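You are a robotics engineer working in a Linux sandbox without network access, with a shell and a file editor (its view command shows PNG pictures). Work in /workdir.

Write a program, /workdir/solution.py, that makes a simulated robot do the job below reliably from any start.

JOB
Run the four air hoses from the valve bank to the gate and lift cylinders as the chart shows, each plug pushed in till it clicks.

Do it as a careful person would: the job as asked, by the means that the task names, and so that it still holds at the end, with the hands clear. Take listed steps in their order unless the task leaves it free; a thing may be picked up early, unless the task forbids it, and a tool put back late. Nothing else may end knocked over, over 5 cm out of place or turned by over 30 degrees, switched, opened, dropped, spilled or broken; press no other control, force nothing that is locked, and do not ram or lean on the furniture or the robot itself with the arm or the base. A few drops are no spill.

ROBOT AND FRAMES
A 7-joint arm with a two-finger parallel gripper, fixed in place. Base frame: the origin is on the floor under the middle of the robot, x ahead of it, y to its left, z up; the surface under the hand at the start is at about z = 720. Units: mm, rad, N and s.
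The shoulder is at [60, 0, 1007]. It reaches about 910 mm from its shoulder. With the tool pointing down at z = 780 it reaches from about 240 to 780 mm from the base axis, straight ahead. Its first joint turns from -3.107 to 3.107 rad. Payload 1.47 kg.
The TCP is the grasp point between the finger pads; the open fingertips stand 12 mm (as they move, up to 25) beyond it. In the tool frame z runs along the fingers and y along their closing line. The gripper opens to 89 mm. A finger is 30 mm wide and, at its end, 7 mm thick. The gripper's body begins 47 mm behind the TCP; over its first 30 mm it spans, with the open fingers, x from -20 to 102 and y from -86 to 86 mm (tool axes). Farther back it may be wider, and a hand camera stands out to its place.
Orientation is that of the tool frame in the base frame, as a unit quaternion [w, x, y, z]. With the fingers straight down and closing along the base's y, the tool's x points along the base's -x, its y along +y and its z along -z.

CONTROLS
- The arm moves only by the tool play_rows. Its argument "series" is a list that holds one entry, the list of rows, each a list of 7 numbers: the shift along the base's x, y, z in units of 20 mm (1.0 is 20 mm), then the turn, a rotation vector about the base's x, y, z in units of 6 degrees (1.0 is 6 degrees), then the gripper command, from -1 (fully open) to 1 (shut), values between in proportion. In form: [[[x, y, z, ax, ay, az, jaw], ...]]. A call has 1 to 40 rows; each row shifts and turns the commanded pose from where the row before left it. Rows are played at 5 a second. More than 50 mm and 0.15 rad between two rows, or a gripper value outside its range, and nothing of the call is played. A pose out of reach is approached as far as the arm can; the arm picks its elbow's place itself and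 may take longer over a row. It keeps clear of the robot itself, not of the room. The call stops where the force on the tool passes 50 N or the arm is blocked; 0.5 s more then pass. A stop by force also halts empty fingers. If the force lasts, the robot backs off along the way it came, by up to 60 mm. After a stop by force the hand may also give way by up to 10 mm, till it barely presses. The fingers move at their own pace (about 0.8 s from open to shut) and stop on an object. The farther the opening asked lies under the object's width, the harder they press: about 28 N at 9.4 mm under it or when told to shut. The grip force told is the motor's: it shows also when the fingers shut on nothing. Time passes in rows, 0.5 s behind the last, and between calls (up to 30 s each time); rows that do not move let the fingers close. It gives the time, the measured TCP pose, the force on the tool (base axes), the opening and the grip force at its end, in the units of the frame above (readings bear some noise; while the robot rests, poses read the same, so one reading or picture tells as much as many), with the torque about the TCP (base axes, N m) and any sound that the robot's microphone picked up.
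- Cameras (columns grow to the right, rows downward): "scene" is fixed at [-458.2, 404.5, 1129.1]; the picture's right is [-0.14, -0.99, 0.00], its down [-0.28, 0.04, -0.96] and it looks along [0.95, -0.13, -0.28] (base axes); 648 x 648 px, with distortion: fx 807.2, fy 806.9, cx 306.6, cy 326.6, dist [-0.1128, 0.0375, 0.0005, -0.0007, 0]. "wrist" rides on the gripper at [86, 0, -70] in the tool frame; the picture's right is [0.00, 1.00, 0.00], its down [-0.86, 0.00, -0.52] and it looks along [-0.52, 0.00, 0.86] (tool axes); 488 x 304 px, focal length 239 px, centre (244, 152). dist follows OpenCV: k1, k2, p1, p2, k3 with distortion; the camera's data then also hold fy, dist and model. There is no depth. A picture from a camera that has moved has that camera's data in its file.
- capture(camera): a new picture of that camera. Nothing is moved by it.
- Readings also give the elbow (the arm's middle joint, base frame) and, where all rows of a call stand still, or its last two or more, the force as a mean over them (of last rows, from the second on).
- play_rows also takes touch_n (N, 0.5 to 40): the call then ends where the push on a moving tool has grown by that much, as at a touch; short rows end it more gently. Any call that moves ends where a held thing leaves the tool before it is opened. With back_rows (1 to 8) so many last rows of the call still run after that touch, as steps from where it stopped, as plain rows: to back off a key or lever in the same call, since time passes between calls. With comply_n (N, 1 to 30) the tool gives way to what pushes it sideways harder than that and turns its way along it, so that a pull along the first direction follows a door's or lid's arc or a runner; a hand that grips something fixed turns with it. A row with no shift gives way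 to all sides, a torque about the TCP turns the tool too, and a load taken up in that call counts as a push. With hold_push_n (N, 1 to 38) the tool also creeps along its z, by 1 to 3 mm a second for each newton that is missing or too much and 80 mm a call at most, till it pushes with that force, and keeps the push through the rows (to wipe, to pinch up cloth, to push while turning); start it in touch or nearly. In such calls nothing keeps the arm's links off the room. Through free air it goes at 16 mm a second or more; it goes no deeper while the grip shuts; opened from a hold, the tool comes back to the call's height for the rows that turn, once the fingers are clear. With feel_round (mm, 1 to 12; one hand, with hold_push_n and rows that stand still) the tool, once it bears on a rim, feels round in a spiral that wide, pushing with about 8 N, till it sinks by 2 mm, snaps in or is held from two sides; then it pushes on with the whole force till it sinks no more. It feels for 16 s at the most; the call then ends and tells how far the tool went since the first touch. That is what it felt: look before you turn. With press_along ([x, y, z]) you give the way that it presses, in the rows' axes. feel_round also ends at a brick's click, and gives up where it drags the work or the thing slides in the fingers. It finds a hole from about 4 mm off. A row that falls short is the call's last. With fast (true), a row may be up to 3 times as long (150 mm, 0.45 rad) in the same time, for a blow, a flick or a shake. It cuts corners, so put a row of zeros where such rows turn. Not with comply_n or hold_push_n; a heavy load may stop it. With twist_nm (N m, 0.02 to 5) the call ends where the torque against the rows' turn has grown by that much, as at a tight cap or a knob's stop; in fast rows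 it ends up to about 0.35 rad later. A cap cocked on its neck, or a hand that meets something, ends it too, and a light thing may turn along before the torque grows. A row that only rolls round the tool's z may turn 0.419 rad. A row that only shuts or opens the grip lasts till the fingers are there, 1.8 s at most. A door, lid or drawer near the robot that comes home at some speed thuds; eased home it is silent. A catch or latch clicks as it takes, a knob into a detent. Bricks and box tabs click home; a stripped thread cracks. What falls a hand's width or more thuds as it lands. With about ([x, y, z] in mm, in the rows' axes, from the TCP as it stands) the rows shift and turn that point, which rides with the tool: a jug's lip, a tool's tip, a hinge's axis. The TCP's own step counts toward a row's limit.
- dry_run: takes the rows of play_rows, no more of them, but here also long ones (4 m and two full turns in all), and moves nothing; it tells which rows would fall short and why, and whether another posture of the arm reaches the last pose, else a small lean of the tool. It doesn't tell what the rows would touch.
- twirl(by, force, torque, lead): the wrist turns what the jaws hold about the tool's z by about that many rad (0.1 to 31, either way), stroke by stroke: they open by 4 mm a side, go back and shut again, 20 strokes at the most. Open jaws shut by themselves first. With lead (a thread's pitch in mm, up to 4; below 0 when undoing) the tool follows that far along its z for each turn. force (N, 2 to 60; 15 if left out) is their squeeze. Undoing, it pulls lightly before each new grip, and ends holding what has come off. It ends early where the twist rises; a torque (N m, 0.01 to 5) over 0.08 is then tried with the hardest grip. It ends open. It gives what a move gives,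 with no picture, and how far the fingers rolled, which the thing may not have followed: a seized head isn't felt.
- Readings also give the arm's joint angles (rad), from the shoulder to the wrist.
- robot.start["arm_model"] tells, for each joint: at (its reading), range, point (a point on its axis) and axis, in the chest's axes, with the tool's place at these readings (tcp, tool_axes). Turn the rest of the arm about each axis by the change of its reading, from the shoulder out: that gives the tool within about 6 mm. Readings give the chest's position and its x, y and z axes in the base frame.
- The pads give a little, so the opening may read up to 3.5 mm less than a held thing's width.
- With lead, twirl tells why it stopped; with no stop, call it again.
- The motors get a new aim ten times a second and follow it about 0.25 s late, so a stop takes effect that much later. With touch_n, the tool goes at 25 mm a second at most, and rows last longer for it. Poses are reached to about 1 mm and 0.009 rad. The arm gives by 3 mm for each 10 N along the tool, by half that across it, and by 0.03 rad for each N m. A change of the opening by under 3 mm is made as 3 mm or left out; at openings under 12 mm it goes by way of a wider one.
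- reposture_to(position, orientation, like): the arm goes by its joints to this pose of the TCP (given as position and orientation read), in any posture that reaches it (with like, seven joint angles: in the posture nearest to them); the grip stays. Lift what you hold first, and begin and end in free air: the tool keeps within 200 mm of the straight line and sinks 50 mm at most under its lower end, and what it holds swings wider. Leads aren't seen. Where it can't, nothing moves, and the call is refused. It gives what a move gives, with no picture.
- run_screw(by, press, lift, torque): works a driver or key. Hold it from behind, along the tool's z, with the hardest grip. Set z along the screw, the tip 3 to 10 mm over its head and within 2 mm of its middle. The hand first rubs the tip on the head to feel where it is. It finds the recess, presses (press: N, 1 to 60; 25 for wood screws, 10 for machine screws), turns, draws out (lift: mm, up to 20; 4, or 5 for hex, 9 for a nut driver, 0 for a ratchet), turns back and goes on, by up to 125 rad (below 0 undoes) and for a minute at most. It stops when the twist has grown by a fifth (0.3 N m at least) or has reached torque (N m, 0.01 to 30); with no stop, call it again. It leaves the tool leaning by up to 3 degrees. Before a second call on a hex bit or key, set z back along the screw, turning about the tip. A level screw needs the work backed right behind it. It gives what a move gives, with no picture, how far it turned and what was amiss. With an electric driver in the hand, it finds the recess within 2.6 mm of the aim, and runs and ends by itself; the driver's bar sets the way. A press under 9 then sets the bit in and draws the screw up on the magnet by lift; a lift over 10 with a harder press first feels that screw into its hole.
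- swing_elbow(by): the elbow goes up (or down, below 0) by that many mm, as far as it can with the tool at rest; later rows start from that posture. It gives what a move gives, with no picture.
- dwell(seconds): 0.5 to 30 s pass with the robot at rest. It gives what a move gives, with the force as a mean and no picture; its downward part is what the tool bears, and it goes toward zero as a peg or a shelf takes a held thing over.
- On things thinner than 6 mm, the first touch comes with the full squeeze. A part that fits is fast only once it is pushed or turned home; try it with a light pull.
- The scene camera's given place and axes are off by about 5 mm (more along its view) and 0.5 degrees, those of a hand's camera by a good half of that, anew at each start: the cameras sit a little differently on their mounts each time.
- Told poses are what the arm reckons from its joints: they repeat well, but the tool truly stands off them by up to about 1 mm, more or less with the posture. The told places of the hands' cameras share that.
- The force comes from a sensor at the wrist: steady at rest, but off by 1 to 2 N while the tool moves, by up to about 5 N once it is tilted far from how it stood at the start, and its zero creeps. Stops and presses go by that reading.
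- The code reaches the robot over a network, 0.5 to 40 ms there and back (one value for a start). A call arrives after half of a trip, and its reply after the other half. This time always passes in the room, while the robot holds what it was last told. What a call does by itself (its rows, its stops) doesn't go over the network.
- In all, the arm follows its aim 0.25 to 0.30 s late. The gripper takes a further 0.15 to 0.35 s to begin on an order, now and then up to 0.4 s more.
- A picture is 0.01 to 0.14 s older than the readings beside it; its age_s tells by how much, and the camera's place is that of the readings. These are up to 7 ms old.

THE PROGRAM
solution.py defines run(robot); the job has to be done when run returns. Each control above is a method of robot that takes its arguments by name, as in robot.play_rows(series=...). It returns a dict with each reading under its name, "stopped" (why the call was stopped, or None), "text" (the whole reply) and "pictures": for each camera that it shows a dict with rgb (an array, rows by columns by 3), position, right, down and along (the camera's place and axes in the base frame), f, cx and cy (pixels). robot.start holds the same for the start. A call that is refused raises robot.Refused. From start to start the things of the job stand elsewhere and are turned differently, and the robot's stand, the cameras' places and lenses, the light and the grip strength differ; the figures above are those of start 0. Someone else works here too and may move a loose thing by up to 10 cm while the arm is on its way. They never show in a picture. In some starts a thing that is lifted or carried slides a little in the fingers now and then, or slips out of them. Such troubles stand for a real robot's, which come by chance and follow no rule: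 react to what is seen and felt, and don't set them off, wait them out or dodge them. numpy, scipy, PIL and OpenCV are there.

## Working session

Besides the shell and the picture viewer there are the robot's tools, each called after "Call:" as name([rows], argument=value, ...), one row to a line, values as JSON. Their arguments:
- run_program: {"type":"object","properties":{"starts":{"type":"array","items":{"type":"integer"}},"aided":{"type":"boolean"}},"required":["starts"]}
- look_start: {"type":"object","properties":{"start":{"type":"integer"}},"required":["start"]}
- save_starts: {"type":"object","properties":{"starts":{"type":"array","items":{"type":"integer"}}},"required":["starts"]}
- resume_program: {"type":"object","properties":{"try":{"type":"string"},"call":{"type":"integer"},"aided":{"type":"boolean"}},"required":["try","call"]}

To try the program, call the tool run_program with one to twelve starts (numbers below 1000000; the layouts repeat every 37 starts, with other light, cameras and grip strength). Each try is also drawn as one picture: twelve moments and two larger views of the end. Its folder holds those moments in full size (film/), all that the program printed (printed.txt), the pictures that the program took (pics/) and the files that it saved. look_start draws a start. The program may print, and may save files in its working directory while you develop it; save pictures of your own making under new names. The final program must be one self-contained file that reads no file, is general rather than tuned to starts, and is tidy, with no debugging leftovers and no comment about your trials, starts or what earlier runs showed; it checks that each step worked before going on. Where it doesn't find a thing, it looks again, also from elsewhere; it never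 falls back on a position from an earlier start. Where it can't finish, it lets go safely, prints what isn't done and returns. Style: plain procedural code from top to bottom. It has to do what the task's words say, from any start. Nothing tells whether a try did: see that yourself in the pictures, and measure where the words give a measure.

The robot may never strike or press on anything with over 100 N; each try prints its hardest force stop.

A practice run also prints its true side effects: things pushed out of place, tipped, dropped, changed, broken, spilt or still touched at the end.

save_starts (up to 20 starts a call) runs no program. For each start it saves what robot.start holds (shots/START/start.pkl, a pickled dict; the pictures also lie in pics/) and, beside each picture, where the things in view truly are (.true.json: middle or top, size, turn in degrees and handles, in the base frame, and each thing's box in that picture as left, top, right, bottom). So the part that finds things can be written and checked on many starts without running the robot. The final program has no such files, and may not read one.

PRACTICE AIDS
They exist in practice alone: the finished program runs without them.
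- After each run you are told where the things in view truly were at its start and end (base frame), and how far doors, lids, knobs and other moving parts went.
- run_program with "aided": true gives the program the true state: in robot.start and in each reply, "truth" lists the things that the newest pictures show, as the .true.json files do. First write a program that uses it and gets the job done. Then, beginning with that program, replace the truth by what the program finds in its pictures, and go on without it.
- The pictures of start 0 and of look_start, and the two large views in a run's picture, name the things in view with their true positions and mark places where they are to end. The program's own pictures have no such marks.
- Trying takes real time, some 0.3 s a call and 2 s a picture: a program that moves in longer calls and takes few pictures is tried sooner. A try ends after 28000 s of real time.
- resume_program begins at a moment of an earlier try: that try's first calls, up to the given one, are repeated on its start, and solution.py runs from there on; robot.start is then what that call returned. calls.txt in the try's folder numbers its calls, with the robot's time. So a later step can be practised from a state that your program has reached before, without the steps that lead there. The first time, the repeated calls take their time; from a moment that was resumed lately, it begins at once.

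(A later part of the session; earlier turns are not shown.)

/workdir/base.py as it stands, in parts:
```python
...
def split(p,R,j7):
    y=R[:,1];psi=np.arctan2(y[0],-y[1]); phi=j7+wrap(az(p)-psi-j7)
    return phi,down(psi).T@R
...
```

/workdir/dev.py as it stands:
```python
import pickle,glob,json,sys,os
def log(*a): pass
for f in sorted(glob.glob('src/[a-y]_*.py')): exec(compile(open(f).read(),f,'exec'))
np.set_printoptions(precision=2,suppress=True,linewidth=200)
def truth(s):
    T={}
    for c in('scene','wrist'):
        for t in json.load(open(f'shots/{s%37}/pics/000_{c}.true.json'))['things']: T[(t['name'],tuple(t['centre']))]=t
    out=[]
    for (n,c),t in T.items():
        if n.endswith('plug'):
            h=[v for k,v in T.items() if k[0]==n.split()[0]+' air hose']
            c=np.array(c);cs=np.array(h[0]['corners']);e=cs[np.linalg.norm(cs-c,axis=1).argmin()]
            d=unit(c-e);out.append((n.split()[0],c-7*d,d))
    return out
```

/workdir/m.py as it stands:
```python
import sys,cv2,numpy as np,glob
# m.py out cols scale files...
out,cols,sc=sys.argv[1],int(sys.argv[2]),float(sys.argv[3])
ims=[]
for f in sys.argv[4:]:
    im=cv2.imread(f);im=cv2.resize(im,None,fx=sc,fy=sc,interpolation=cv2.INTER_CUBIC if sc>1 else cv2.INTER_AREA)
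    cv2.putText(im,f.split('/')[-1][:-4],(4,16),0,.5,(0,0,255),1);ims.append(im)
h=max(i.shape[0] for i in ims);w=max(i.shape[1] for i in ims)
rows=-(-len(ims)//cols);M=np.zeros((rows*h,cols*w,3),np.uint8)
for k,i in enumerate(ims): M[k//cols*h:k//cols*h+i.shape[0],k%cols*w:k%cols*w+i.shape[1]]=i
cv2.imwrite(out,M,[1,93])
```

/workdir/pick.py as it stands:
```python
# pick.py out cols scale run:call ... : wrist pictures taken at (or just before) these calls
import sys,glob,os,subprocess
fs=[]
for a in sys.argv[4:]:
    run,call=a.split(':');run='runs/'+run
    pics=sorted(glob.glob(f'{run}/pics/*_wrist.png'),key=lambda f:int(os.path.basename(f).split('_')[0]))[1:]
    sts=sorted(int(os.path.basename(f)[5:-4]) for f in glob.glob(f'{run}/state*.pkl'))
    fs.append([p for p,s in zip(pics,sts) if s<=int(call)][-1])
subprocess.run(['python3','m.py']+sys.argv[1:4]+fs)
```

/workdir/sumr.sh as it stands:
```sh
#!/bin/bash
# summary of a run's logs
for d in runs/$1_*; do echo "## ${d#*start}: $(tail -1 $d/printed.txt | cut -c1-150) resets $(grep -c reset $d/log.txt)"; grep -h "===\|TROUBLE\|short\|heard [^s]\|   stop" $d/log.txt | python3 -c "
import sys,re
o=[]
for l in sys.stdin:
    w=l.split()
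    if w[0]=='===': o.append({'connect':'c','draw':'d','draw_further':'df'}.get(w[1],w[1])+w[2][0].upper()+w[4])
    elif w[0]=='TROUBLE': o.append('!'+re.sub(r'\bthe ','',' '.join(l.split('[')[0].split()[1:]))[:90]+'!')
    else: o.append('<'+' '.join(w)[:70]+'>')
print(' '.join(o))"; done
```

Call:
run_program(starts=[111,113,115,117,119,121,123,124,125,130,137,146])

```text
start 111: the program ran to its end; ended at 629 s after 382 calls; force stops 0; side effects: none; picture: runs/034_start111/film.png
truly, at the start (base frame, mm): red air hose middle [640.0, 273.0, 724.0]; red hose plug middle [438.0, 433.0, 728.0], turned -165.0 degrees; red hose plug middle [843.0, 113.0, 728.0], turned -154.0 degrees; blue air hose middle [360.0, 244.0, 727.0]; blue hose plug middle [209.0, 450.0, 728.0], turned 11.0 degrees; blue hose plug middle [527.0, 48.0, 728.0], turned -141.0 degrees; yellow air hose middle [647.0, 361.0, 724.0]; yellow hose plug middle [453.0, 531.0, 728.0], turned -148.0 degrees; yellow hose plug middle [841.0, 191.0, 728.0], turned 156.0 degrees; green air hose middle [409.0, 198.0, 725.0]; green hose plug middle [225.0, 377.0, 728.0], turned 47.0 degrees; green hose plug middle [602.0, 27.0, 728.0], turned -131.0 degrees
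truly, at the end (base frame, mm): red air hose middle [289.0, 216.0, 739.0]; red hose plug middle [339.0, 353.0, 762.0], turned -42.0 degrees; red hose plug middle [431.0, 260.0, 762.0], turned 136.0 degrees; blue air hose middle [494.0, 39.0, 744.0]; blue hose plug middle [464.0, 227.0, 762.0], turned -45.0 degrees; blue hose plug middle [685.0, 6.0, 762.0], turned -46.0 degrees; yellow air hose middle [305.0, 228.0, 748.0]; yellow hose plug middle [275.0, 416.0, 762.0], turned -64.0 degrees; yellow hose plug middle [496.0, 195.0, 762.0], turned 135.0 degrees; green air hose middle [474.0, 31.0, 739.0]; green hose plug middle [529.0, 163.0, 762.0], turned -47.0 degrees; green hose plug middle [620.0, 69.0, 762.0], turned 160.0 degrees
All eight plugs are home.

start 113: the program ran to its end; ended at 829 s after 511 calls; force stops 0; side effects: none; picture: runs/034_start113/film.png
truly, at the start (base frame, mm): red air hose middle [634.0, 260.0, 724.0]; red hose plug middle [445.0, 435.0, 728.0], turned 62.0 degrees; red hose plug middle [819.0, 83.0, 728.0], turned 93.0 degrees; blue air hose middle [388.0, 192.0, 724.0]; blue hose plug middle [197.0, 365.0, 728.0], turned 70.0 degrees; blue hose plug middle [579.0, 18.0, 728.0], turned -144.0 degrees; yellow air hose middle [610.0, 360.0, 725.0]; yellow hose plug middle [440.0, 542.0, 728.0], turned -120.0 degrees; yellow hose plug middle [691.0, 125.0, 728.0], turned -9.0 degrees; green air hose middle [509.0, 38.0, 724.0]; green hose plug middle [327.0, 221.0, 728.0], turned 141.0 degrees; green hose plug middle [690.0, -145.0, 728.0], turned -157.0 degrees
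truly, at the end (base frame, mm): red air hose middle [324.0, 181.0, 740.0]; red hose plug middle [374.0, 317.0, 762.0], turned 136.0 degrees; red hose plug middle [467.0, 225.0, 762.0], turned 135.0 degrees; blue air hose middle [529.0, 6.0, 739.0]; blue hose plug middle [499.0, 192.0, 762.0], turned -45.0 degrees; blue hose plug middle [720.0, -29.0, 762.0], turned -50.0 degrees; yellow air hose middle [340.0, 194.0, 740.0]; yellow hose plug middle [311.0, 381.0, 762.0], turned 137.0 degrees; yellow hose plug middle [530.0, 158.0, 762.0], turned 133.0 degrees; green air hose middle [515.0, -10.0, 739.0]; green hose plug middle [564.0, 127.0, 762.0], turned -45.0 degrees; green hose plug middle [657.0, 34.0, 762.0], turned -49.0 degrees
Looking again: something is in the way of the green plug.
Looking again: something is in the way of the blue plug.
Looking again: the green hose slipped out.
Looking again: the green hose slipped out.
Looking again: the green hose slipped out.
Looking again: something is in the way of the yellow plug.
Looking again: the hand fell 15 mm short (out of reach).
All eight plugs are home.

start 115: the program ran to its end; ended at 906 s after 558 calls; force stops 0; side effects: none; picture: runs/034_start115/film.png
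truly, at the start (base frame, mm): red air hose middle [670.0, 239.0, 724.0]; red hose plug middle [489.0, 423.0, 728.0], turned -172.0 degrees; red hose plug middle [851.0, 55.0, 728.0], turned -161.0 degrees; blue air hose middle [404.0, 229.0, 725.0]; blue hose plug middle [244.0, 432.0, 728.0], turned -140.0 degrees; blue hose plug middle [556.0, 20.0, 728.0], turned 35.0 degrees; yellow air hose middle [699.0, 342.0, 724.0]; yellow hose plug middle [515.0, 523.0, 728.0], turned -152.0 degrees; yellow hose plug middle [883.0, 161.0, 728.0], turned 153.0 degrees; green air hose middle [367.0, 219.0, 724.0]; green hose plug middle [169.0, 380.0, 728.0], turned 52.0 degrees; green hose plug middle [589.0, 89.0, 728.0], turned -140.0 degrees
truly, at the end (base frame, mm): red air hose middle [324.0, 252.0, 739.0]; red hose plug middle [374.0, 388.0, 762.0], turned 122.0 degrees; red hose plug middle [467.0, 295.0, 762.0], turned 136.0 degrees; blue air hose middle [530.0, 75.0, 740.0]; blue hose plug middle [499.0, 262.0, 762.0], turned 131.0 degrees; blue hose plug middle [720.0, 42.0, 762.0], turned 135.0 degrees; yellow air hose middle [340.0, 264.0, 748.0]; yellow hose plug middle [310.0, 452.0, 762.0], turned 158.0 degrees; yellow hose plug middle [532.0, 230.0, 762.0], turned 136.0 degrees; green air hose middle [524.0, 51.0, 746.0]; green hose plug middle [657.0, 105.0, 762.0], turned 135.0 degrees; green hose plug middle [564.0, 198.0, 762.0], turned 135.0 degrees
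Looking again: the blue hose slipped out.
Looking again: the green hose slipped out.
Looking again: the green plug is not seen well.
Looking again: the green plug is not seen well.
Looking again: the red hose slipped out.
All eight plugs are home.

start 117: the program ran to its end; ended at 724 s after 457 calls; force stops 0; side effects: none; picture: runs/034_start117/film.png
truly, at the start (base frame, mm): red air hose middle [520.0, -142.0, 724.0]; red hose plug middle [529.0, 116.0, 728.0], turned 141.0 degrees; red hose plug middle [511.0, -399.0, 728.0], turned 153.0 degrees; blue air hose middle [286.0, -210.0, 726.0]; blue hose plug middle [241.0, 42.0, 729.0], turned -150.0 degrees; blue hose plug middle [374.0, -451.0, 728.0], turned 22.0 degrees; yellow air hose middle [582.0, -182.0, 724.0]; yellow hose plug middle [570.0, 76.0, 728.0], turned 166.0 degrees; yellow hose plug middle [595.0, -440.0, 728.0], turned 110.0 degrees; green air hose middle [314.0, -304.0, 724.0]; green hose plug middle [350.0, -48.0, 728.0], turned 51.0 degrees; green hose plug middle [281.0, -560.0, 728.0], turned 164.0 degrees
truly, at the end (base frame, mm): red air hose middle [257.0, -101.0, 739.0]; red hose plug middle [389.0, -40.0, 762.0], turned 89.0 degrees; red hose plug middle [389.0, -171.0, 762.0], turned 92.0 degrees; blue air hose middle [278.0, -377.0, 746.0]; blue hose plug middle [389.0, -217.0, 762.0], turned 91.0 degrees; blue hose plug middle [389.0, -530.0, 762.0], turned -87.0 degrees; yellow air hose middle [276.0, -102.0, 749.0]; yellow hose plug middle [389.0, 50.0, 762.0], turned -85.0 degrees; yellow hose plug middle [389.0, -263.0, 762.0], turned -94.0 degrees; green air hose middle [257.0, -368.0, 739.0]; green hose plug middle [389.0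, -309.0, 762.0], turned -92.0 degrees; green hose plug middle [389.0, -440.0, 762.0], turned -93.0 degrees
Looking again: the green hose slipped out.
Looking again: the red hose slipped out.
Looking again: the red hose slipped out.
All eight plugs are home.

start 119: the program ran to its end; ended at 943 s after 585 calls; force stops 0; side effects: none; picture: runs/034_start119/film.png
truly, at the start (base frame, mm): red air hose middle [652.0, 204.0, 725.0]; red hose plug middle [472.0, 388.0, 729.0], turned -117.0 degrees; red hose plug middle [860.0, 55.0, 729.0], turned 37.0 degrees; blue air hose middle [500.0, 83.0, 725.0]; blue hose plug middle [355.0, 297.0, 729.0], turned -47.0 degrees; blue hose plug middle [650.0, -127.0, 729.0], turned -46.0 degrees; yellow air hose middle [695.0, 194.0, 727.0]; yellow hose plug middle [545.0, 404.0, 728.0], turned 30.0 degrees; yellow hose plug middle [861.0, -3.0, 728.0], turned -134.0 degrees; green air hose middle [427.0, 150.0, 726.0]; green hose plug middle [226.0, 292.0, 728.0], turned -138.0 degrees; green hose plug middle [670.0, 121.0, 729.0], turned 79.0 degrees
truly, at the end (base frame, mm): red air hose middle [331.0, 175.0, 744.0]; red hose plug middle [374.0, 317.0, 762.0], turned 135.0 degrees; red hose plug middle [467.0, 225.0, 762.0], turned 135.0 degrees; blue air hose middle [534.0, 2.0, 744.0]; blue hose plug middle [499.0, 192.0, 762.0], turned 139.0 degrees; blue hose plug middle [720.0, -29.0, 762.0], turned 131.0 degrees; yellow air hose middle [345.0, 189.0, 745.0]; yellow hose plug middle [311.0, 381.0, 762.0], turned -45.0 degrees; yellow hose plug middle [532.0, 160.0, 762.0], turned -45.0 degrees; green air hose middle [523.0, -18.0, 743.0]; green hose plug middle [656.0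, 34.0, 761.0], turned 159.0 degrees; green hose plug middle [564.0, 127.0, 762.0], turned -45.0 degrees
Looking again: there is no room for the fingers at the green plug.
Looking again: the green hose slipped out.
Looking again: the green hose slipped out.
All eight plugs are home.

start 121: the program ran to its end; ended at 1087 s after 686 calls; force stops 0; side effects: none; picture: runs/034_start121/film.png
truly, at the start (base frame, mm): red air hose middle [202.0, 552.0, 724.0]; red hose plug middle [-56.0, 546.0, 728.0], turned -125.0 degrees; red hose plug middle [459.0, 557.0, 728.0], turned -114.0 degrees; blue air hose middle [190.0, 367.0, 724.0]; blue hose plug middle [-64.0, 410.0, 728.0], turned 105.0 degrees; blue hose plug middle [440.0, 303.0, 728.0], turned -118.0 degrees; yellow air hose middle [197.0, 626.0, 724.0]; yellow hose plug middle [-62.0, 627.0, 728.0], turned -108.0 degrees; yellow hose plug middle [454.0, 624.0, 728.0], turned -163.0 degrees; green air hose middle [267.0, 350.0, 725.0]; green hose plug middle [20.0, 274.0, 728.0], turned 106.0 degrees; green hose plug middle [516.0, 413.0, 728.0], turned -81.0 degrees
truly, at the end (base frame, mm): red air hose middle [150.0, 307.0, 738.0]; red hose plug middle [90.0, 439.0, 762.0], turned 7.0 degrees; red hose plug middle [221.0, 439.0, 762.0], turned -46.0 degrees; blue air hose middle [421.0, 328.0, 739.0]; blue hose plug middle [267.0, 439.0, 762.0], turned 5.0 degrees; blue hose plug middle [580.0, 439.0, 762.0], turned -159.0 degrees; yellow air hose middle [156.0, 329.0, 748.0]; yellow hose plug middle [313.0, 439.0, 762.0], turned -1.0 degrees; yellow hose plug middle [0.0, 439.0, 762.0], turned 0.0 degrees; green air hose middle [431.0, 307.0, 743.0]; green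 hose plug middle [359.0, 439.0, 761.0], turned -177.0 degrees; green hose plug middle [490.0, 439.0, 762.0], turned -180.0 degrees
Looking again: the blue hose slipped out.
Looking again: the red plug did not click into valve 1.
Looking again: the yellow hose slipped out.
Looking again: something is in the way of the hand.
Looking again: something is in the way of the hand.
Looking again: something is in the way of the hand.
Looking again: the yellow hose slipped out.
All eight plugs are home.

start 123: the program ran to its end; ended at 1027 s after 648 calls; force stops 0; side effects: none; picture: runs/034_start123/film.png
truly, at the start (base frame, mm): red air hose middle [571.0, 298.0, 724.0]; red hose plug middle [391.0, 483.0, 728.0], turned -172.0 degrees; red hose plug middle [750.0, 113.0, 728.0], turned -161.0 degrees; blue air hose middle [458.0, 19.0, 724.0]; blue hose plug middle [282.0, 208.0, 728.0], turned 70.0 degrees; blue hose plug middle [634.0, -169.0, 728.0], turned -148.0 degrees; yellow air hose middle [627.0, 382.0, 724.0]; yellow hose plug middle [456.0, 575.0, 728.0], turned -156.0 degrees; yellow hose plug middle [797.0, 188.0, 728.0], turned 149.0 degrees; green air hose middle [488.0, 61.0, 724.0]; green hose plug middle [313.0, 251.0, 728.0], turned 137.0 degrees; green hose plug middle [663.0, -129.0, 728.0], turned -157.0 degrees
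truly, at the end (base frame, mm): red air hose middle [287.0, 218.0, 739.0]; red hose plug middle [339.0, 353.0, 762.0], turned -38.0 degrees; red hose plug middle [431.0, 260.0, 762.0], turned 138.0 degrees; blue air hose middle [494.0, 39.0, 744.0]; blue hose plug middle [464.0, 228.0, 762.0], turned -44.0 degrees; blue hose plug middle [685.0, 6.0, 762.0], turned -47.0 degrees; yellow air hose middle [310.0, 224.0, 751.0]; yellow hose plug middle [496.0, 195.0, 762.0], turned 133.0 degrees; yellow hose plug middle [275.0, 416.0, 762.0], turned -47.0 degrees; green air hose middle [473.0, 33.0, 739.0]; green hose plug middle [529.0, 163.0, 762.0], turned -39.0 degrees; green hose plug middle [621.0, 70.0, 762.0], turned -53.0 degrees
Looking again: the blue hose slipped out.
Looking again: the red hose slipped out.
Looking again: the yellow hose slipped out.
Looking again: the grip on the yellow plug is not clean.
Looking again: the yellow plug is not where it was seen.
Looking again: the yellow plug is not where it was seen.
All eight plugs are home.

start 124: the program ran to its end; ended at 794 s after 478 calls; force stops 0; side effects: none; picture: runs/034_start124/film.png
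truly, at the start (base frame, mm): red air hose middle [273.0, 603.0, 724.0]; red hose plug middle [15.0, 604.0, 728.0], turned -127.0 degrees; red hose plug middle [531.0, 603.0, 728.0], turned -115.0 degrees; blue air hose middle [254.0, 328.0, 724.0]; blue hose plug middle [512.0, 324.0, 728.0], turned -102.0 degrees; yellow air hose middle [316.0, 665.0, 724.0]; yellow hose plug middle [58.0, 659.0, 728.0], turned -106.0 degrees; yellow hose plug middle [574.0, 671.0, 728.0], turned -161.0 degrees; green air hose middle [170.0, 423.0, 724.0]; green hose plug middle [-87.0, 415.0, 728.0], turned -174.0 degrees; green hose plug middle [428.0, 431.0, 728.0], turned -108.0 degrees
truly, at the end (base frame, mm): red air hose middle [99.0, 357.0, 738.0]; red hose plug middle [171.0, 488.0, 761.0], turned 170.0 degrees; red hose plug middle [40.0, 489.0, 762.0], turned -179.0 degrees; blue air hose middle [371.0, 377.0, 744.0]; blue hose plug middle [217.0, 489.0, 762.0], turned -1.0 degrees; blue hose plug middle [530.0, 489.0, 762.0], turned -178.0 degrees; yellow air hose middle [104.0, 377.0, 747.0]; yellow hose plug middle [-50.0, 489.0, 762.0], turned -1.0 degrees; yellow hose plug middle [263.0, 489.0, 762.0], turned -1.0 degrees; green air hose middle [363.0, 358.0, 739.0]; green hose plug middle [309.0, 489.0, 762.0], turned -1.0 degrees; green hose plug middle [440.0, 489.0, 762.0], turned -14.0 degrees
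Looking again: the blue hose slipped out.
Looking again: the red hose slipped out.
Looking again: the red hose slipped out.
All eight plugs are home.

start 125: the program ran to its end; ended at 684 s after 431 calls; force stops 0; side effects: none; picture: runs/034_start125/film.png
truly, at the start (base frame, mm): red air hose middle [706.0, 155.0, 725.0]; red hose plug middle [543.0, 354.0, 729.0], turned 4.0 degrees; red hose plug middle [881.0, -34.0, 728.0], turned -139.0 degrees; blue air hose middle [538.0, 90.0, 724.0]; blue hose plug middle [350.0, 267.0, 728.0], turned 74.0 degrees; blue hose plug middle [726.0, -86.0, 728.0], turned -144.0 degrees; yellow air hose middle [653.0, 248.0, 724.0]; yellow hose plug middle [448.0, 403.0, 728.0], turned -159.0 degrees; yellow hose plug middle [859.0, 92.0, 728.0], turned 163.0 degrees; green air hose middle [532.0, 38.0, 724.0]; green hose plug middle [346.0, 217.0, 728.0], turned 140.0 degrees; green hose plug middle [718.0, -141.0, 728.0], turned -153.0 degrees
truly, at the end (base frame, mm): red air hose middle [396.0, 109.0, 740.0]; red hose plug middle [445.0, 247.0, 762.0], turned 134.0 degrees; red hose plug middle [537.0, 154.0, 762.0], turned 135.0 degrees; blue air hose middle [600.0, -66.0, 744.0]; blue hose plug middle [570.0, 121.0, 762.0], turned 135.0 degrees; blue hose plug middle [791.0, -100.0, 762.0], turned 136.0 degrees; yellow air hose middle [411.0, 122.0, 748.0]; yellow hose plug middle [381.0, 310.0, 762.0], turned -57.0 degrees; yellow hose plug middle [602.0, 89.0, 762.0], turned 135.0 degrees; green air hose middle [580.0, -74.0, 740.0]; green hose plug middle [635.0, 56.0, 762.0], turned -51.0 degrees; green hose plug middle [727.0, -36.0, 762.0], turned 174.0 degrees
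All eight plugs are home.

start 130: the program ran to its end; ended at 982 s after 608 calls; force stops 0; side effects: none; picture: runs/034_start130/film.png
truly, at the start (base frame, mm): red air hose middle [207.0, 590.0, 724.0]; red hose plug middle [-50.0, 562.0, 728.0], turned 151.0 degrees; red hose plug middle [463.0, 616.0, 728.0], turned -149.0 degrees; blue air hose middle [60.0, 372.0, 724.0]; blue hose plug middle [-197.0, 359.0, 728.0], turned 106.0 degrees; blue hose plug middle [318.0, 385.0, 728.0], turned -95.0 degrees; yellow air hose middle [257.0, 555.0, 725.0]; yellow hose plug middle [25.0, 655.0, 728.0], turned -120.0 degrees; yellow hose plug middle [508.0, 539.0, 728.0], turned 102.0 degrees; green air hose middle [216.0, 347.0, 725.0]; green hose plug middle [-40.0, 379.0, 729.0], turned 4.0 degrees; green hose plug middle [472.0, 318.0, 728.0], turned -101.0 degrees
truly, at the end (base frame, mm): red air hose middle [0.0, 307.0, 740.0]; red hose plug middle [-60.0, 439.0, 762.0], turned 177.0 degrees; red hose plug middle [71.0, 439.0, 762.0], turned -179.0 degrees; blue air hose middle [270.0, 328.0, 739.0]; blue hose plug middle [117.0, 439.0, 762.0], turned 3.0 degrees; blue hose plug middle [430.0, 439.0, 762.0], turned -21.0 degrees; yellow air hose middle [9.0, 329.0, 744.0]; yellow hose plug middle [-150.0, 439.0, 762.0], turned -179.0 degrees; yellow hose plug middle [163.0, 439.0, 762.0], turned 1.0 degrees; green air hose middle [264.0, 307.0, 739.0]; green hose plug middle [208.0, 438.0, 761.0], turned 5.0 degrees; green hose plug middle [340.0, 438.0, 762.0], turned -1.0 degrees
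Looking again: something is in the way of the green plug.
Looking again: something is in the way of the blue plug.
Looking again: the yellow hose slipped out.
Looking again: something is in the way of the yellow plug.
Looking again: the yellow hose slipped out.
Looking again: the yellow plug has moved.
Looking again: the red hose slipped out.
All eight plugs are home.

start 137: the program ran to its end; ended at 730 s after 464 calls; force stops 0; side effects: none; picture: runs/034_start137/film.png
truly, at the start (base frame, mm): red air hose middle [673.0, 171.0, 724.0]; red hose plug middle [498.0, 361.0, 728.0], turned -174.0 degrees; red hose plug middle [848.0, -19.0, 728.0], turned -163.0 degrees; blue air hose middle [406.0, 162.0, 725.0]; blue hose plug middle [272.0, 382.0, 728.0], turned 33.0 degrees; blue hose plug middle [531.0, -63.0, 728.0], turned -153.0 degrees; yellow air hose middle [625.0, 283.0, 724.0]; yellow hose plug middle [429.0, 451.0, 728.0], turned -148.0 degrees; yellow hose plug middle [821.0, 114.0, 728.0], turned 157.0 degrees; green air hose middle [435.0, 130.0, 724.0]; green hose plug middle [245.0, 304.0, 728.0], turned 60.0 degrees; green hose plug middle [625.0, -44.0, 728.0], turned 92.0 degrees
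truly, at the end (base frame, mm): red air hose middle [359.0, 146.0, 740.0]; red hose plug middle [409.0, 282.0, 762.0], turned -82.0 degrees; red hose plug middle [502.0, 189.0, 762.0], turned 136.0 degrees; blue air hose middle [565.0, -32.0, 743.0]; blue hose plug middle [535.0, 157.0, 762.0], turned -43.0 degrees; blue hose plug middle [756.0, -64.0, 762.0], turned 141.0 degrees; yellow air hose middle [377.0, 158.0, 741.0]; yellow hose plug middle [346.0, 345.0, 762.0], turned -34.0 degrees; yellow hose plug middle [567.0, 124.0, 762.0], turned 136.0 degrees; green air hose middle [545.0, -39.0, 739.0]; green hose plug middle [599.0, 92.0, 762.0], turned -50.0 degrees; green hose plug middle [692.0, -1.0, 762.0], turned -56.0 degrees
Looking again: the blue hose slipped out.
Looking again: the green hose slipped out.
Looking again: the green hose slipped out.
All eight plugs are home.

start 146: the program ran to its end; ended at 1313 s after 755 calls; force stops 0; side effects: none; picture: runs/034_start146/film.png
truly, at the start (base frame, mm): red air hose middle [214.0, 561.0, 724.0]; red hose plug middle [-43.0, 539.0, 728.0], turned -122.0 degrees; red hose plug middle [472.0, 582.0, 728.0], turned -111.0 degrees; blue air hose middle [119.0, 344.0, 724.0]; blue hose plug middle [-134.0, 397.0, 728.0], turned 87.0 degrees; blue hose plug middle [371.0, 288.0, 728.0], turned -106.0 degrees; yellow air hose middle [109.0, 607.0, 724.0]; yellow hose plug middle [-147.0, 577.0, 728.0], turned -100.0 degrees; yellow hose plug middle [365.0, 638.0, 728.0], turned -156.0 degrees; green air hose middle [268.0, 313.0, 726.0]; green hose plug middle [11.0, 296.0, 728.0], turned 93.0 degrees; green hose plug middle [526.0, 330.0, 728.0], turned -86.0 degrees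; hose chart middle [234.0, 780.0, 853.0], turned -5.0 degrees
truly, at the end (base frame, mm): red air hose middle [50.0, 307.0, 741.0]; red hose plug middle [-10.0, 439.0, 762.0], turned -6.0 degrees; red hose plug middle [121.0, 439.0, 762.0], turned 178.0 degrees; blue air hose middle [327.0, 329.0, 746.0]; blue hose plug middle [167.0, 439.0, 762.0], turned -178.0 degrees; blue hose plug middle [480.0, 439.0, 762.0], turned 2.0 degrees; yellow air hose middle [53.0, 329.0, 744.0]; yellow hose plug middle [-100.0, 439.0, 762.0], turned -8.0 degrees; yellow hose plug middle [213.0, 439.0, 762.0], turned 180.0 degrees; green air hose middle [385.0, 341.0, 742.0]; green hose plug middle [259.0, 439.0, 762.0], turned 173.0 degrees; green hose plug middle [390.0, 438.0, 762.0], turned -171.0 degrees
Looking again: something is in the way of the blue plug.
Looking again: something is in the way of the hand.
Looking again: something is in the way of the green plug.
Looking again: the green hose slipped out.
Looking again: the blue plug did not click into lift B.
Looking again: something is in the way of the blue plug.
Looking again: the blue plug is not seen well.
Looking again: the yellow hose slipped out.
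Looking again: the yellow hose slipped out.
All eight plugs are home.
```

```bash
cd /workdir && ./sumr.sh 034 | cut -c1-1500 && python3 chartmove.py 034 && cat depth.py | head -30
```

```text
## 111: All eight plugs are home. resets 4
cB23 <heard SLIDE [ 1.3 0. -2.5] 37> cB56 dG86 cG111 cG146 <heard SLIDE [-1.9 -0. -2.1] 157> dR183 <heard SLIDE [-3.8 0. -2.2] 194> cR213 <heard SLIDE [-0.3 -0. 0.1] 225> cR245 <heard SLIDE [-5.4 -0. -2.9] 258> dY283 cY314 cY349
## 113: All eight plugs are home. resets 8
cB21 dG54 !something is in way of green plug 105.9 64 stopped in row 9: force on tool changed by as m! cB75 !something is in way of blue plug 136.8 85 stopped in row 9: force on tool changed by as mu! cG94 cG126 <heard DROP 9 24 137> <heard thud 138> !green hose slipped out 225.7 138 None! cG148 <heard DROP 2 23 160> <heard thud 161> !green hose slipped out 262.1 161 None! cG169 <heard DROP 3 24 180> <heard thud 181> !green hose slipped out 295.0 181 None! cG189 cB219 <heard SLIDE [-1.5 -0. -1.5] 232> dY257 <heard SLIDE [-3.1 0. -2.7] 268> cY287 !something is in way of yellow plug 471.8 296 None! lay_outY311 <heard SLIDE [ 0.6 -0. 0.4] 325> <heard SLIDE [-1.1 0. -0.6] 329> cY347 <heard SLIDE [-3.1 -0. 0.1] 358> !hand fell 15 mm short (out of reach) 606.6 368 None! cY380 dR416 cR448 cR478
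## 115: All eight plugs are home. resets 4
dG19 cB43 cB72 <heard DROP 7 18 87> <heard thud 88> !blue hose slipped out 149.1 88 None! cB96 <heard SLIDE [5.6 0. 0.1] 107> cG127 <heard SLIDE [-2.8 -0. 0.3] 140> cG159 <heard DROP 16 23 172> <heard thud 173> !green hose slipped out 286.5 173 None! cG181 !green plug is not seen well 300.8 185 None! cG198 !green plug is not seen well 323.6 202 None! start_overG215 <heard pop 225> dfG241 cG272 cG301 dR337 cR368 cR402 <heard DROP 5 21 418> <heard thud 419> !red hose slipped out 683.6 419 None! cR427 dY460 <heard SLIDE [ 0.4 -0. 2.6] 473> cY494 cY525 <heard SLIDE [ 4.1 -0. -1.5] 536>
## 117: All eight plugs are home. resets 3
dG19 dB44 cB67 cB97 cG127 <heard SLIDE [-3.5 -0. 2.4] 141> cG158 <heard DROP 8 23 170> <heard thud 171> !green hose slipped out 270.5 171 None! cG179 dR215 <heard DROP 6 17 228> <heard thud 229> !red hose slipped out 358.0 229 None! dR243 cR277 cR308 <heard DROP 2 21 319> <heard thud 320> !red hose slipped out 508.7 320 None! cR328 dY364 cY394 cY423
## 119: All eight plugs are home. resets 9
cB21 cB54 dG92 cG116 !there is no room for fingers at green plug 200.7 120 None! lay_outG133 <heard DROP 14 32 144> <heard thud 145> !green hose slipped out 242.7 145 None! cG153 <heard SLIDE [-1.1 0. -0.2] 167> start_overG203 <heard pop 215> cG231 <heard DROP 19 28 242> <heard thud 243> !green hose slipped out 411.8 243 None! dG252 dfG278 cG307 cG344 dY383 <heard SLIDE [-2.5 -0. 2.4] 394> cY413 cY447 <heard SLIDE [ 1.4 -0. 0.8] 458> dR483 cR515 cR548
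## 121: All eight plugs are home. resets 26
dG21 cB44 <heard DROP 10 34 57> <heard thud 58> !blue hose slipped out 99.0 58 None! cB67 <heard SLIDE [ 2.7 0. -1.4] 81> cB100 cB127 <heard SLIDE [-4.7 -0. -1.5] 140> cG159 cG190 dR229 cR265 !red plug did not click into valve 1 490.3 304 None! cR322 <heard SLIDE [ 2.9 -0. 0.2] 336> cR354 dY398 <heard SLIDE [2.1 0. 1.2] 412> cY435 <heard DROP 18 40 448> <heard thud 449> !yellow hose slipped out 726.9 450 None! cY467 cY503 !something is in way of hand 822.5 512 None! cY531 !something is in way of hand 858.3 540 None! cY559 !something is in way of hand 897.4 568 None! start_overY587 <heard pop 595> <heard SLIDE [-5.9 -0. -2.6] 598> <heard DROP 1 11 599> <heard thud 600> !yellow hose slipped out 958.9 600 None! cY620 cY653
## 123: All eight plugs are home. resets 6
dB19 dG42 cB65 cB97 <heard DROP 1 16 111> <heard thud 112> !blue hose slipped out 185.7 112 None! cB122 cB145 <heard SLIDE [ 0.3 -0. -1.3] 156> cG175 <heard SLIDE [-2.5 0. 2.8] 188> cG207 dR244 cR274 <heard DROP 6 40 288> !red hose slipped out 470.0 290 None! cR304 cR336 dY375 cY405 <heard DROP 27 40 417> !yellow hose slipped out 674.9 419 None! cY427 !grip on yellow plug is not clean 701.0 437 None! dY457 cY489 cY519 !yellow plug is not where it was seen 828.1 523 None! cY536 !yellow plug is not where it was seen 851.0 540 None! start_overY553 <heard pop 561> cY583 cY615
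## 124: All eight plugs are home. resets 14
dB21 cB44 <heard DROP 15 31 55> <heard thud 56> !blue hose slipped out 98.6 56 None! cB65 cB96 cG126 cG153 dR193 <heard DROP 0 25 207> !red hose slipped out 334.5 208 None! dR224 <heard DROP 12 24 235> <heard thud 236> !red hose slipped out 378.0 236 None! lay_outR252 <heard SLIDE [-4.1 0. -0.1] 267> cR289 cR337 dY379 cY413 cY445 <heard SLIDE [2.3 0. 0.9] 456>
## 125: All eight plugs are home. resets 5
dG20 cB43 cB74 cB102 cG132 cG162 dR197 cR229 cR260 cR292 dY330 cY363 <heard SLIDE [ 3. -0. 2.8] 376> cY395 <heard SLIDE [-1.8 -0. -0.2] 409>
## 130: All eight plugs are home. resets 34
cB25 dG57 <short [-147.9 -9. 144.1] 193.0 [ 0.9 -0.6 0.8 2.3 0.5 1.2 -0.1] None> !something is in way of green plug 116.7 69 stopped in row 8: force on tool changed by as m! cB78 !something is in way of blue plug 147.9 92 stopped in row 9: force on tool changed by as mu! cG101 <heard SLIDE [2.8 0. 2.6] 114> cG134 <short [-190.7 -16.4 144.1] 175.0 [ 1. -0.6 0.8 2.3 0.4 1.2 -0.1] None> cB166 <short [-104.6 -57.4 144.1] 196.0 [ 0.8 -0.7 0.9 2.3 0.6 1.3 -0.2] None> dY206 cY240 <heard DROP 33 40 253> !yellow hose slipped out 418.2 255 None! <short [-230. 78. 302.] 154.0 [ 0.9 -0.7 0.9 2.3 0.5 1.2 -0.1] None> cY272 !something is in way of yellow plug 453.8 282 stopped in row 6: force on tool changed by as! lay_outY301 <heard DROP 4 18 315> <heard thud 316> !yellow hose slipped out 515.1 316 None! cY336 !yellow plug has moved 558.3 346 None! <short [-230. 78. 302.] 154.0 [ 0.9 -0.7 0.9 2.3 0.5 1.2 -0. ] None> dY364 <heard SLIDE [-2.8 0. 2.4] 379> cY401 cY433 <short [-335.5 -40.9 144.1] 97.0 [ 2.2 -0. -0.2 2.1 0.1 1.1 -0.2] None> dR481 cR515 cR546 <heard DROP 0 21 562> <heard thud 563> !red hose slipped out 906.8 563 None! cR573
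## 137: All eight plugs are home. resets 5
cB20 <heard DROP 17 35 32> <heard thud 33> !blue hose slipped out 58.2 33 None! cB42 cB72 cG105 <heard DROP 5 28 116> <heard thud 117> !green hose slipped out 193.4 117 None! dG126 cG150 <heard DROP 20 28 162> <heard thud 163> !green hose slipped out 263.7 163 None! dG172 cG197 cG229 dY267 cY298 <heard SLIDE [ 5. -0. -2.1] 309> cY330 dR366 <heard SLIDE [ 1.6 -0. -1.3] 379> cR398 cR431
## 146: All eight plugs are home. resets 30
dG21 cB48 !something is in way of blue plug 105.3 59 stopped in row 9: force on tool changed by as mu! dfB70 !something is in way of hand 132.4 79 None! cG88 !something is in way of green plug 160.4 97 stopped in row 9: force on tool changed by as m! dfG108 <short [-346.6 -87.2 125. ] 26.0 [ 1.9 -0.1 0.1 2.5 0.2 0.7 -1.3] None> cG138 <heard DROP 15 31 151> <heard thud 152> !green hose slipped out 254.0 152 None! dG162 cG188 cG219 cB250 !blue plug did not click into lift B 482.2 280 None! cB296 !something is in way of blue plug 523.6 305 stopped in row 9: force on tool changed by as m! dfB314 cB337 !blue plug is not seen well 580.6 341 None! lay_outB356 <heard SLIDE [-5.6 -0. 0.7] 370> cB383 <heard SLIDE [ 5.9 0. -1.3] 394> cB413 dY449 <heard DROP 9 17 463> <heard thud 464> !yellow hose slipped out 798.7 464 None! dY482 <short [-433.9 -10.1 144.1] 128.0 [ 2.7 -0. -0.7 2.3 -0.3 0.5 -0.3] Non> <heard DROP 1 20 497> <heard thud 498> !yellow hose slipped out 858.6 498 None! lay_outY516 <short [-444.1 -6.8 144.1] 149.0 [ 1.9 -0. 0.1 2.3 -0.2 0.5 -0.3] None> <heard SLIDE [-2.9 -0. -0. ] 530> <heard SLIDE [-3.4 -0. -1.4] 533> cY555 cY603 dR645 cR679 cR716
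034_start111 337 shift mm: median 0.3  80% 0.8
034_start113 258 shift mm: median 0.3  80% 0.7
034_start115 248 shift mm: median 0.3  80% 0.7
034_start117 373 shift mm: median 0.2  80% 0.6
034_start119 312 shift mm: median 0.3  80% 0.7
034_start121 379 shift mm: median 0.3  80% 0.7
034_start123 270 shift mm: median 0.3  80% 0.7
034_start124 255 shift mm: median 0.3  80% 0.7
034_start125 233 shift mm: median 0.3  80% 0.8
034_start130 271 shift mm: median 0.3  80% 0.7
034_start137 319 shift mm: median 0.3  80% 0.7
034_start146 218 shift mm: median 0.3  80% 0.7
import glob,re,sys
rows=[]
for f in sorted(sum((glob.glob(f'runs/{p}*/log.txt') for p in sys.argv[1:]),[])):
    L=open(f).read().split('\n')
    for i,l in enumerate(L):
        m=re.search(r'\[(.*?)\]',l)
        if l.startswith('grip') and m:
            g=[float(x) for x in m.group(1).split()]
            nxt=[]
            for m in L[i+1:]:
                if m.startswith(('===','steps')): break
                nxt.append(m)
            d=24.5-g[2]
            if d<4.5: rows.append((round(d,1),f[5:16],l[:60],[m.strip()[:60] for m in nxt if 'in hand' in m or 'TROUBLE' in m or 'put down' in m or 'gap' in m], sum('push' in m for m in nxt)))
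for r in sorted(rows): print(*r)
```

```bash
cd /workdir && for d in runs/034_* runs/028_*; do echo -n "${d#*start}:$(grep -c 'heard snap' $d/log.txt)-$(grep -c 'heard pop' $d/log.txt) "; done; echo; grep -n -B14 -A12 "15 mm short" runs/034_start113/log.txt | cut -c1-220; grep -n -A4 "=== connect yellow.* 503\|=== connect yellow.* 531" runs/034_start121/log.txt | cut -c1-220; grep -h "   gap" runs/034_*/log.txt | python3 -c "
import sys,re,numpy as np
A=[[float(x) for x in re.search(r'\[(.*?)\]',l).group(1).split()]+[float(l.split()[-1])] for l in sys.stdin];A=np.array(A);print(len(A));print(np.percentile(A,[0,1,5,50,95,99,100],axis=0).round(2))"
```

```text
111:8-0 113:7-0 115:9-1 117:8-0 119:9-1 121:9-1 123:9-1 124:8-0 125:8-0 130:8-0 137:8-0 146:8-0 101:8-0 104:8-0 105:8-0 106:8-0 107:8-0 109:8-0 85:8-0 90:8-0 92:8-0 95:8-0 96:8-0 98:8-0 
99-grip [ 2.2  0.2 17.9] 15.6 [0.1, -0.1, 0.2]
100-   heard SLIDE [ 0.6 -0.   0.4] 325
101-   put down -474.0 -60.0
102-   heard SLIDE [-1.1  0.  -0.6] 329
103-steps [(85, 'y', 'lay_out', [-493.0, -65.0]), (90, 'y', 'pull_clear', [-493.0, -65.0]), (160, 'r', 'pull_clear', None)]
104-steps [(41, 'y', 'connect', [-54.0, 144.0]), (49, 'y', 'connect', [-54.0, 144.0]), (85, 'y', 'lay_out', [-493.0, -65.0]), (90, 'y', 'pull_clear', [-493.0, -65.0])]
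105-=== connect yellow 560.8 347
106-close yellow [-55.4 143.5   8. ] [29.4 -5.5] 0.9
107-hover [-0.8 -0.3  0. ] 0.6 0.92
108-grip [ 1.5 -0.4 23.8] 16.1 [0.1, 0.3, 0.4]
109-   heard SLIDE [-3.1 -0.   0.1] 358
110-   push valve 3 16.4 [ 0.7  0.  -0.3] [ 0.2 -0.2  0.3] None 16.1
111-   push valve 3 9.4 [11.1 -0.  -5.8] [-0.8  0.4  0.4] None 15.6
112-   push valve 3 4.5 [16.6  0.1 -4.6] [-0.8  1.3  2.8] None 15.6
113:TROUBLE the hand fell 15 mm short (out of reach) 606.6 368 None [ 23.5 -18.8  67.2] [ 0.7  0.5 -0.4  2.   0.2  0.8 -0.6]
114-   gap valve 3 [-0.3 -2.7 -0. ] 0.93
115-steps [(10, 'y', 'connect', [-379.0, -92.0]), (70, 'y', 'start_over', None), (160, 'r', 'pull_clear', None)]
116-=== connect yellow 620.6 380
117-close yellow [-375.8  -92.8    7. ] [159.6  -5.6] 0.85
118-hover [-0.2 -0.7  0. ] 0.1 0.73
119-grip [ 2.6 -0.6 17.5] 15.6 [0.0, 0.4, 0.0]
120-   push gate A 12.0 [6.4 1.1 0.8] [-0.5  0.6 -0.4] None 15.6
121-   heard snap 398
122-   push gate A -0.2 [19.6  0.7 -1.3] [0.4 0.5 1.5] snap 15.6
123-   gap gate A [ 1.2 -0.5 -0. ] 0.94
124-steps [(160, 'r', 'pull_clear', None)]
125-steps [(106, 'r', 'draw', [-227.0, 122.0]), (135, 'r', 'lay_out', [-227.0, 122.0]), (143, 'r', 'lay_out', [275.0, 139.0]), (160, 'r', 'pull_clear', [-227.0, 122.0])]
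150:=== connect yellow 809.1 503
151-close yellow [-390.4 -126.7    6.9] [161.8  -4.1] 0.83
152-TROUBLE something is in the way of the hand 822.5 512 None [-389.1 -126.5   75.8] [ 2.3 -0.  -0.3  2.6 -0.   0.5 -0.8]
153-   reset [ 1.   0.3  0.7  1.6 -0.1  1.3 -0.1] [ 1.   0.2  0.5  1.8 -0.1  1.2  0. ]
154-steps [(40, 'y', 'connect', [-393.0, -126.0]), (70, 'y', 'start_over', None)]
--
157:=== connect yellow 844.2 531
158-close yellow [-390.1 -127.7    4.8] [161.7  -4.8] 0.85
159-TROUBLE something is in the way of the hand 858.3 540 None [-389.4 -127.7   71.3] [ 2.6 -0.  -0.6  2.6  0.   0.5 -0.8]
160-   reset [ 1.   0.3  0.7  1.6 -0.1  1.3 -0.1] [ 1.1  0.2  0.5  1.8 -0.1  1.1  0. ]
161-steps [(70, 'y', 'connect', [-393.0, -126.0]), (70, 'y', 'start_over', None)]
202
[[-0.8  -3.3   0.    0.  ]
 [-0.7  -2.3   0.    0.85]
 [-0.6  -1.1   0.    0.88]
 [ 0.1   0.3  -0.    0.94]
 [ 0.9   0.9  -0.    0.99]
 [ 1.2   1.6  -0.    1.  ]
 [ 1.4   6.2   0.    1.01]]
```

```bash
cd /workdir && grep -h -A1 "^close" runs/034_start113/log.txt | sed -n 3,9p | cut -c1-150; python3 pick.py v/a.jpg 3 1.0 034_start113:64 034_start113:85 034_start130:69 034_start130:92 034_start146:59 034_start146:97 034_start115:185 034_start123:523 034_start121:512
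```

```text
--
close green [-111.5 -119.7    5.2] [173.   -4.5] 0.85
hover [0.4 0.3 0. ] -0.5 0.8
--
close blue [-137.   -99.3    7.7] [172.7  -5.5] 0.99
hover [ 0.1 -0.2 -0. ] -0.8 0.95
--
```

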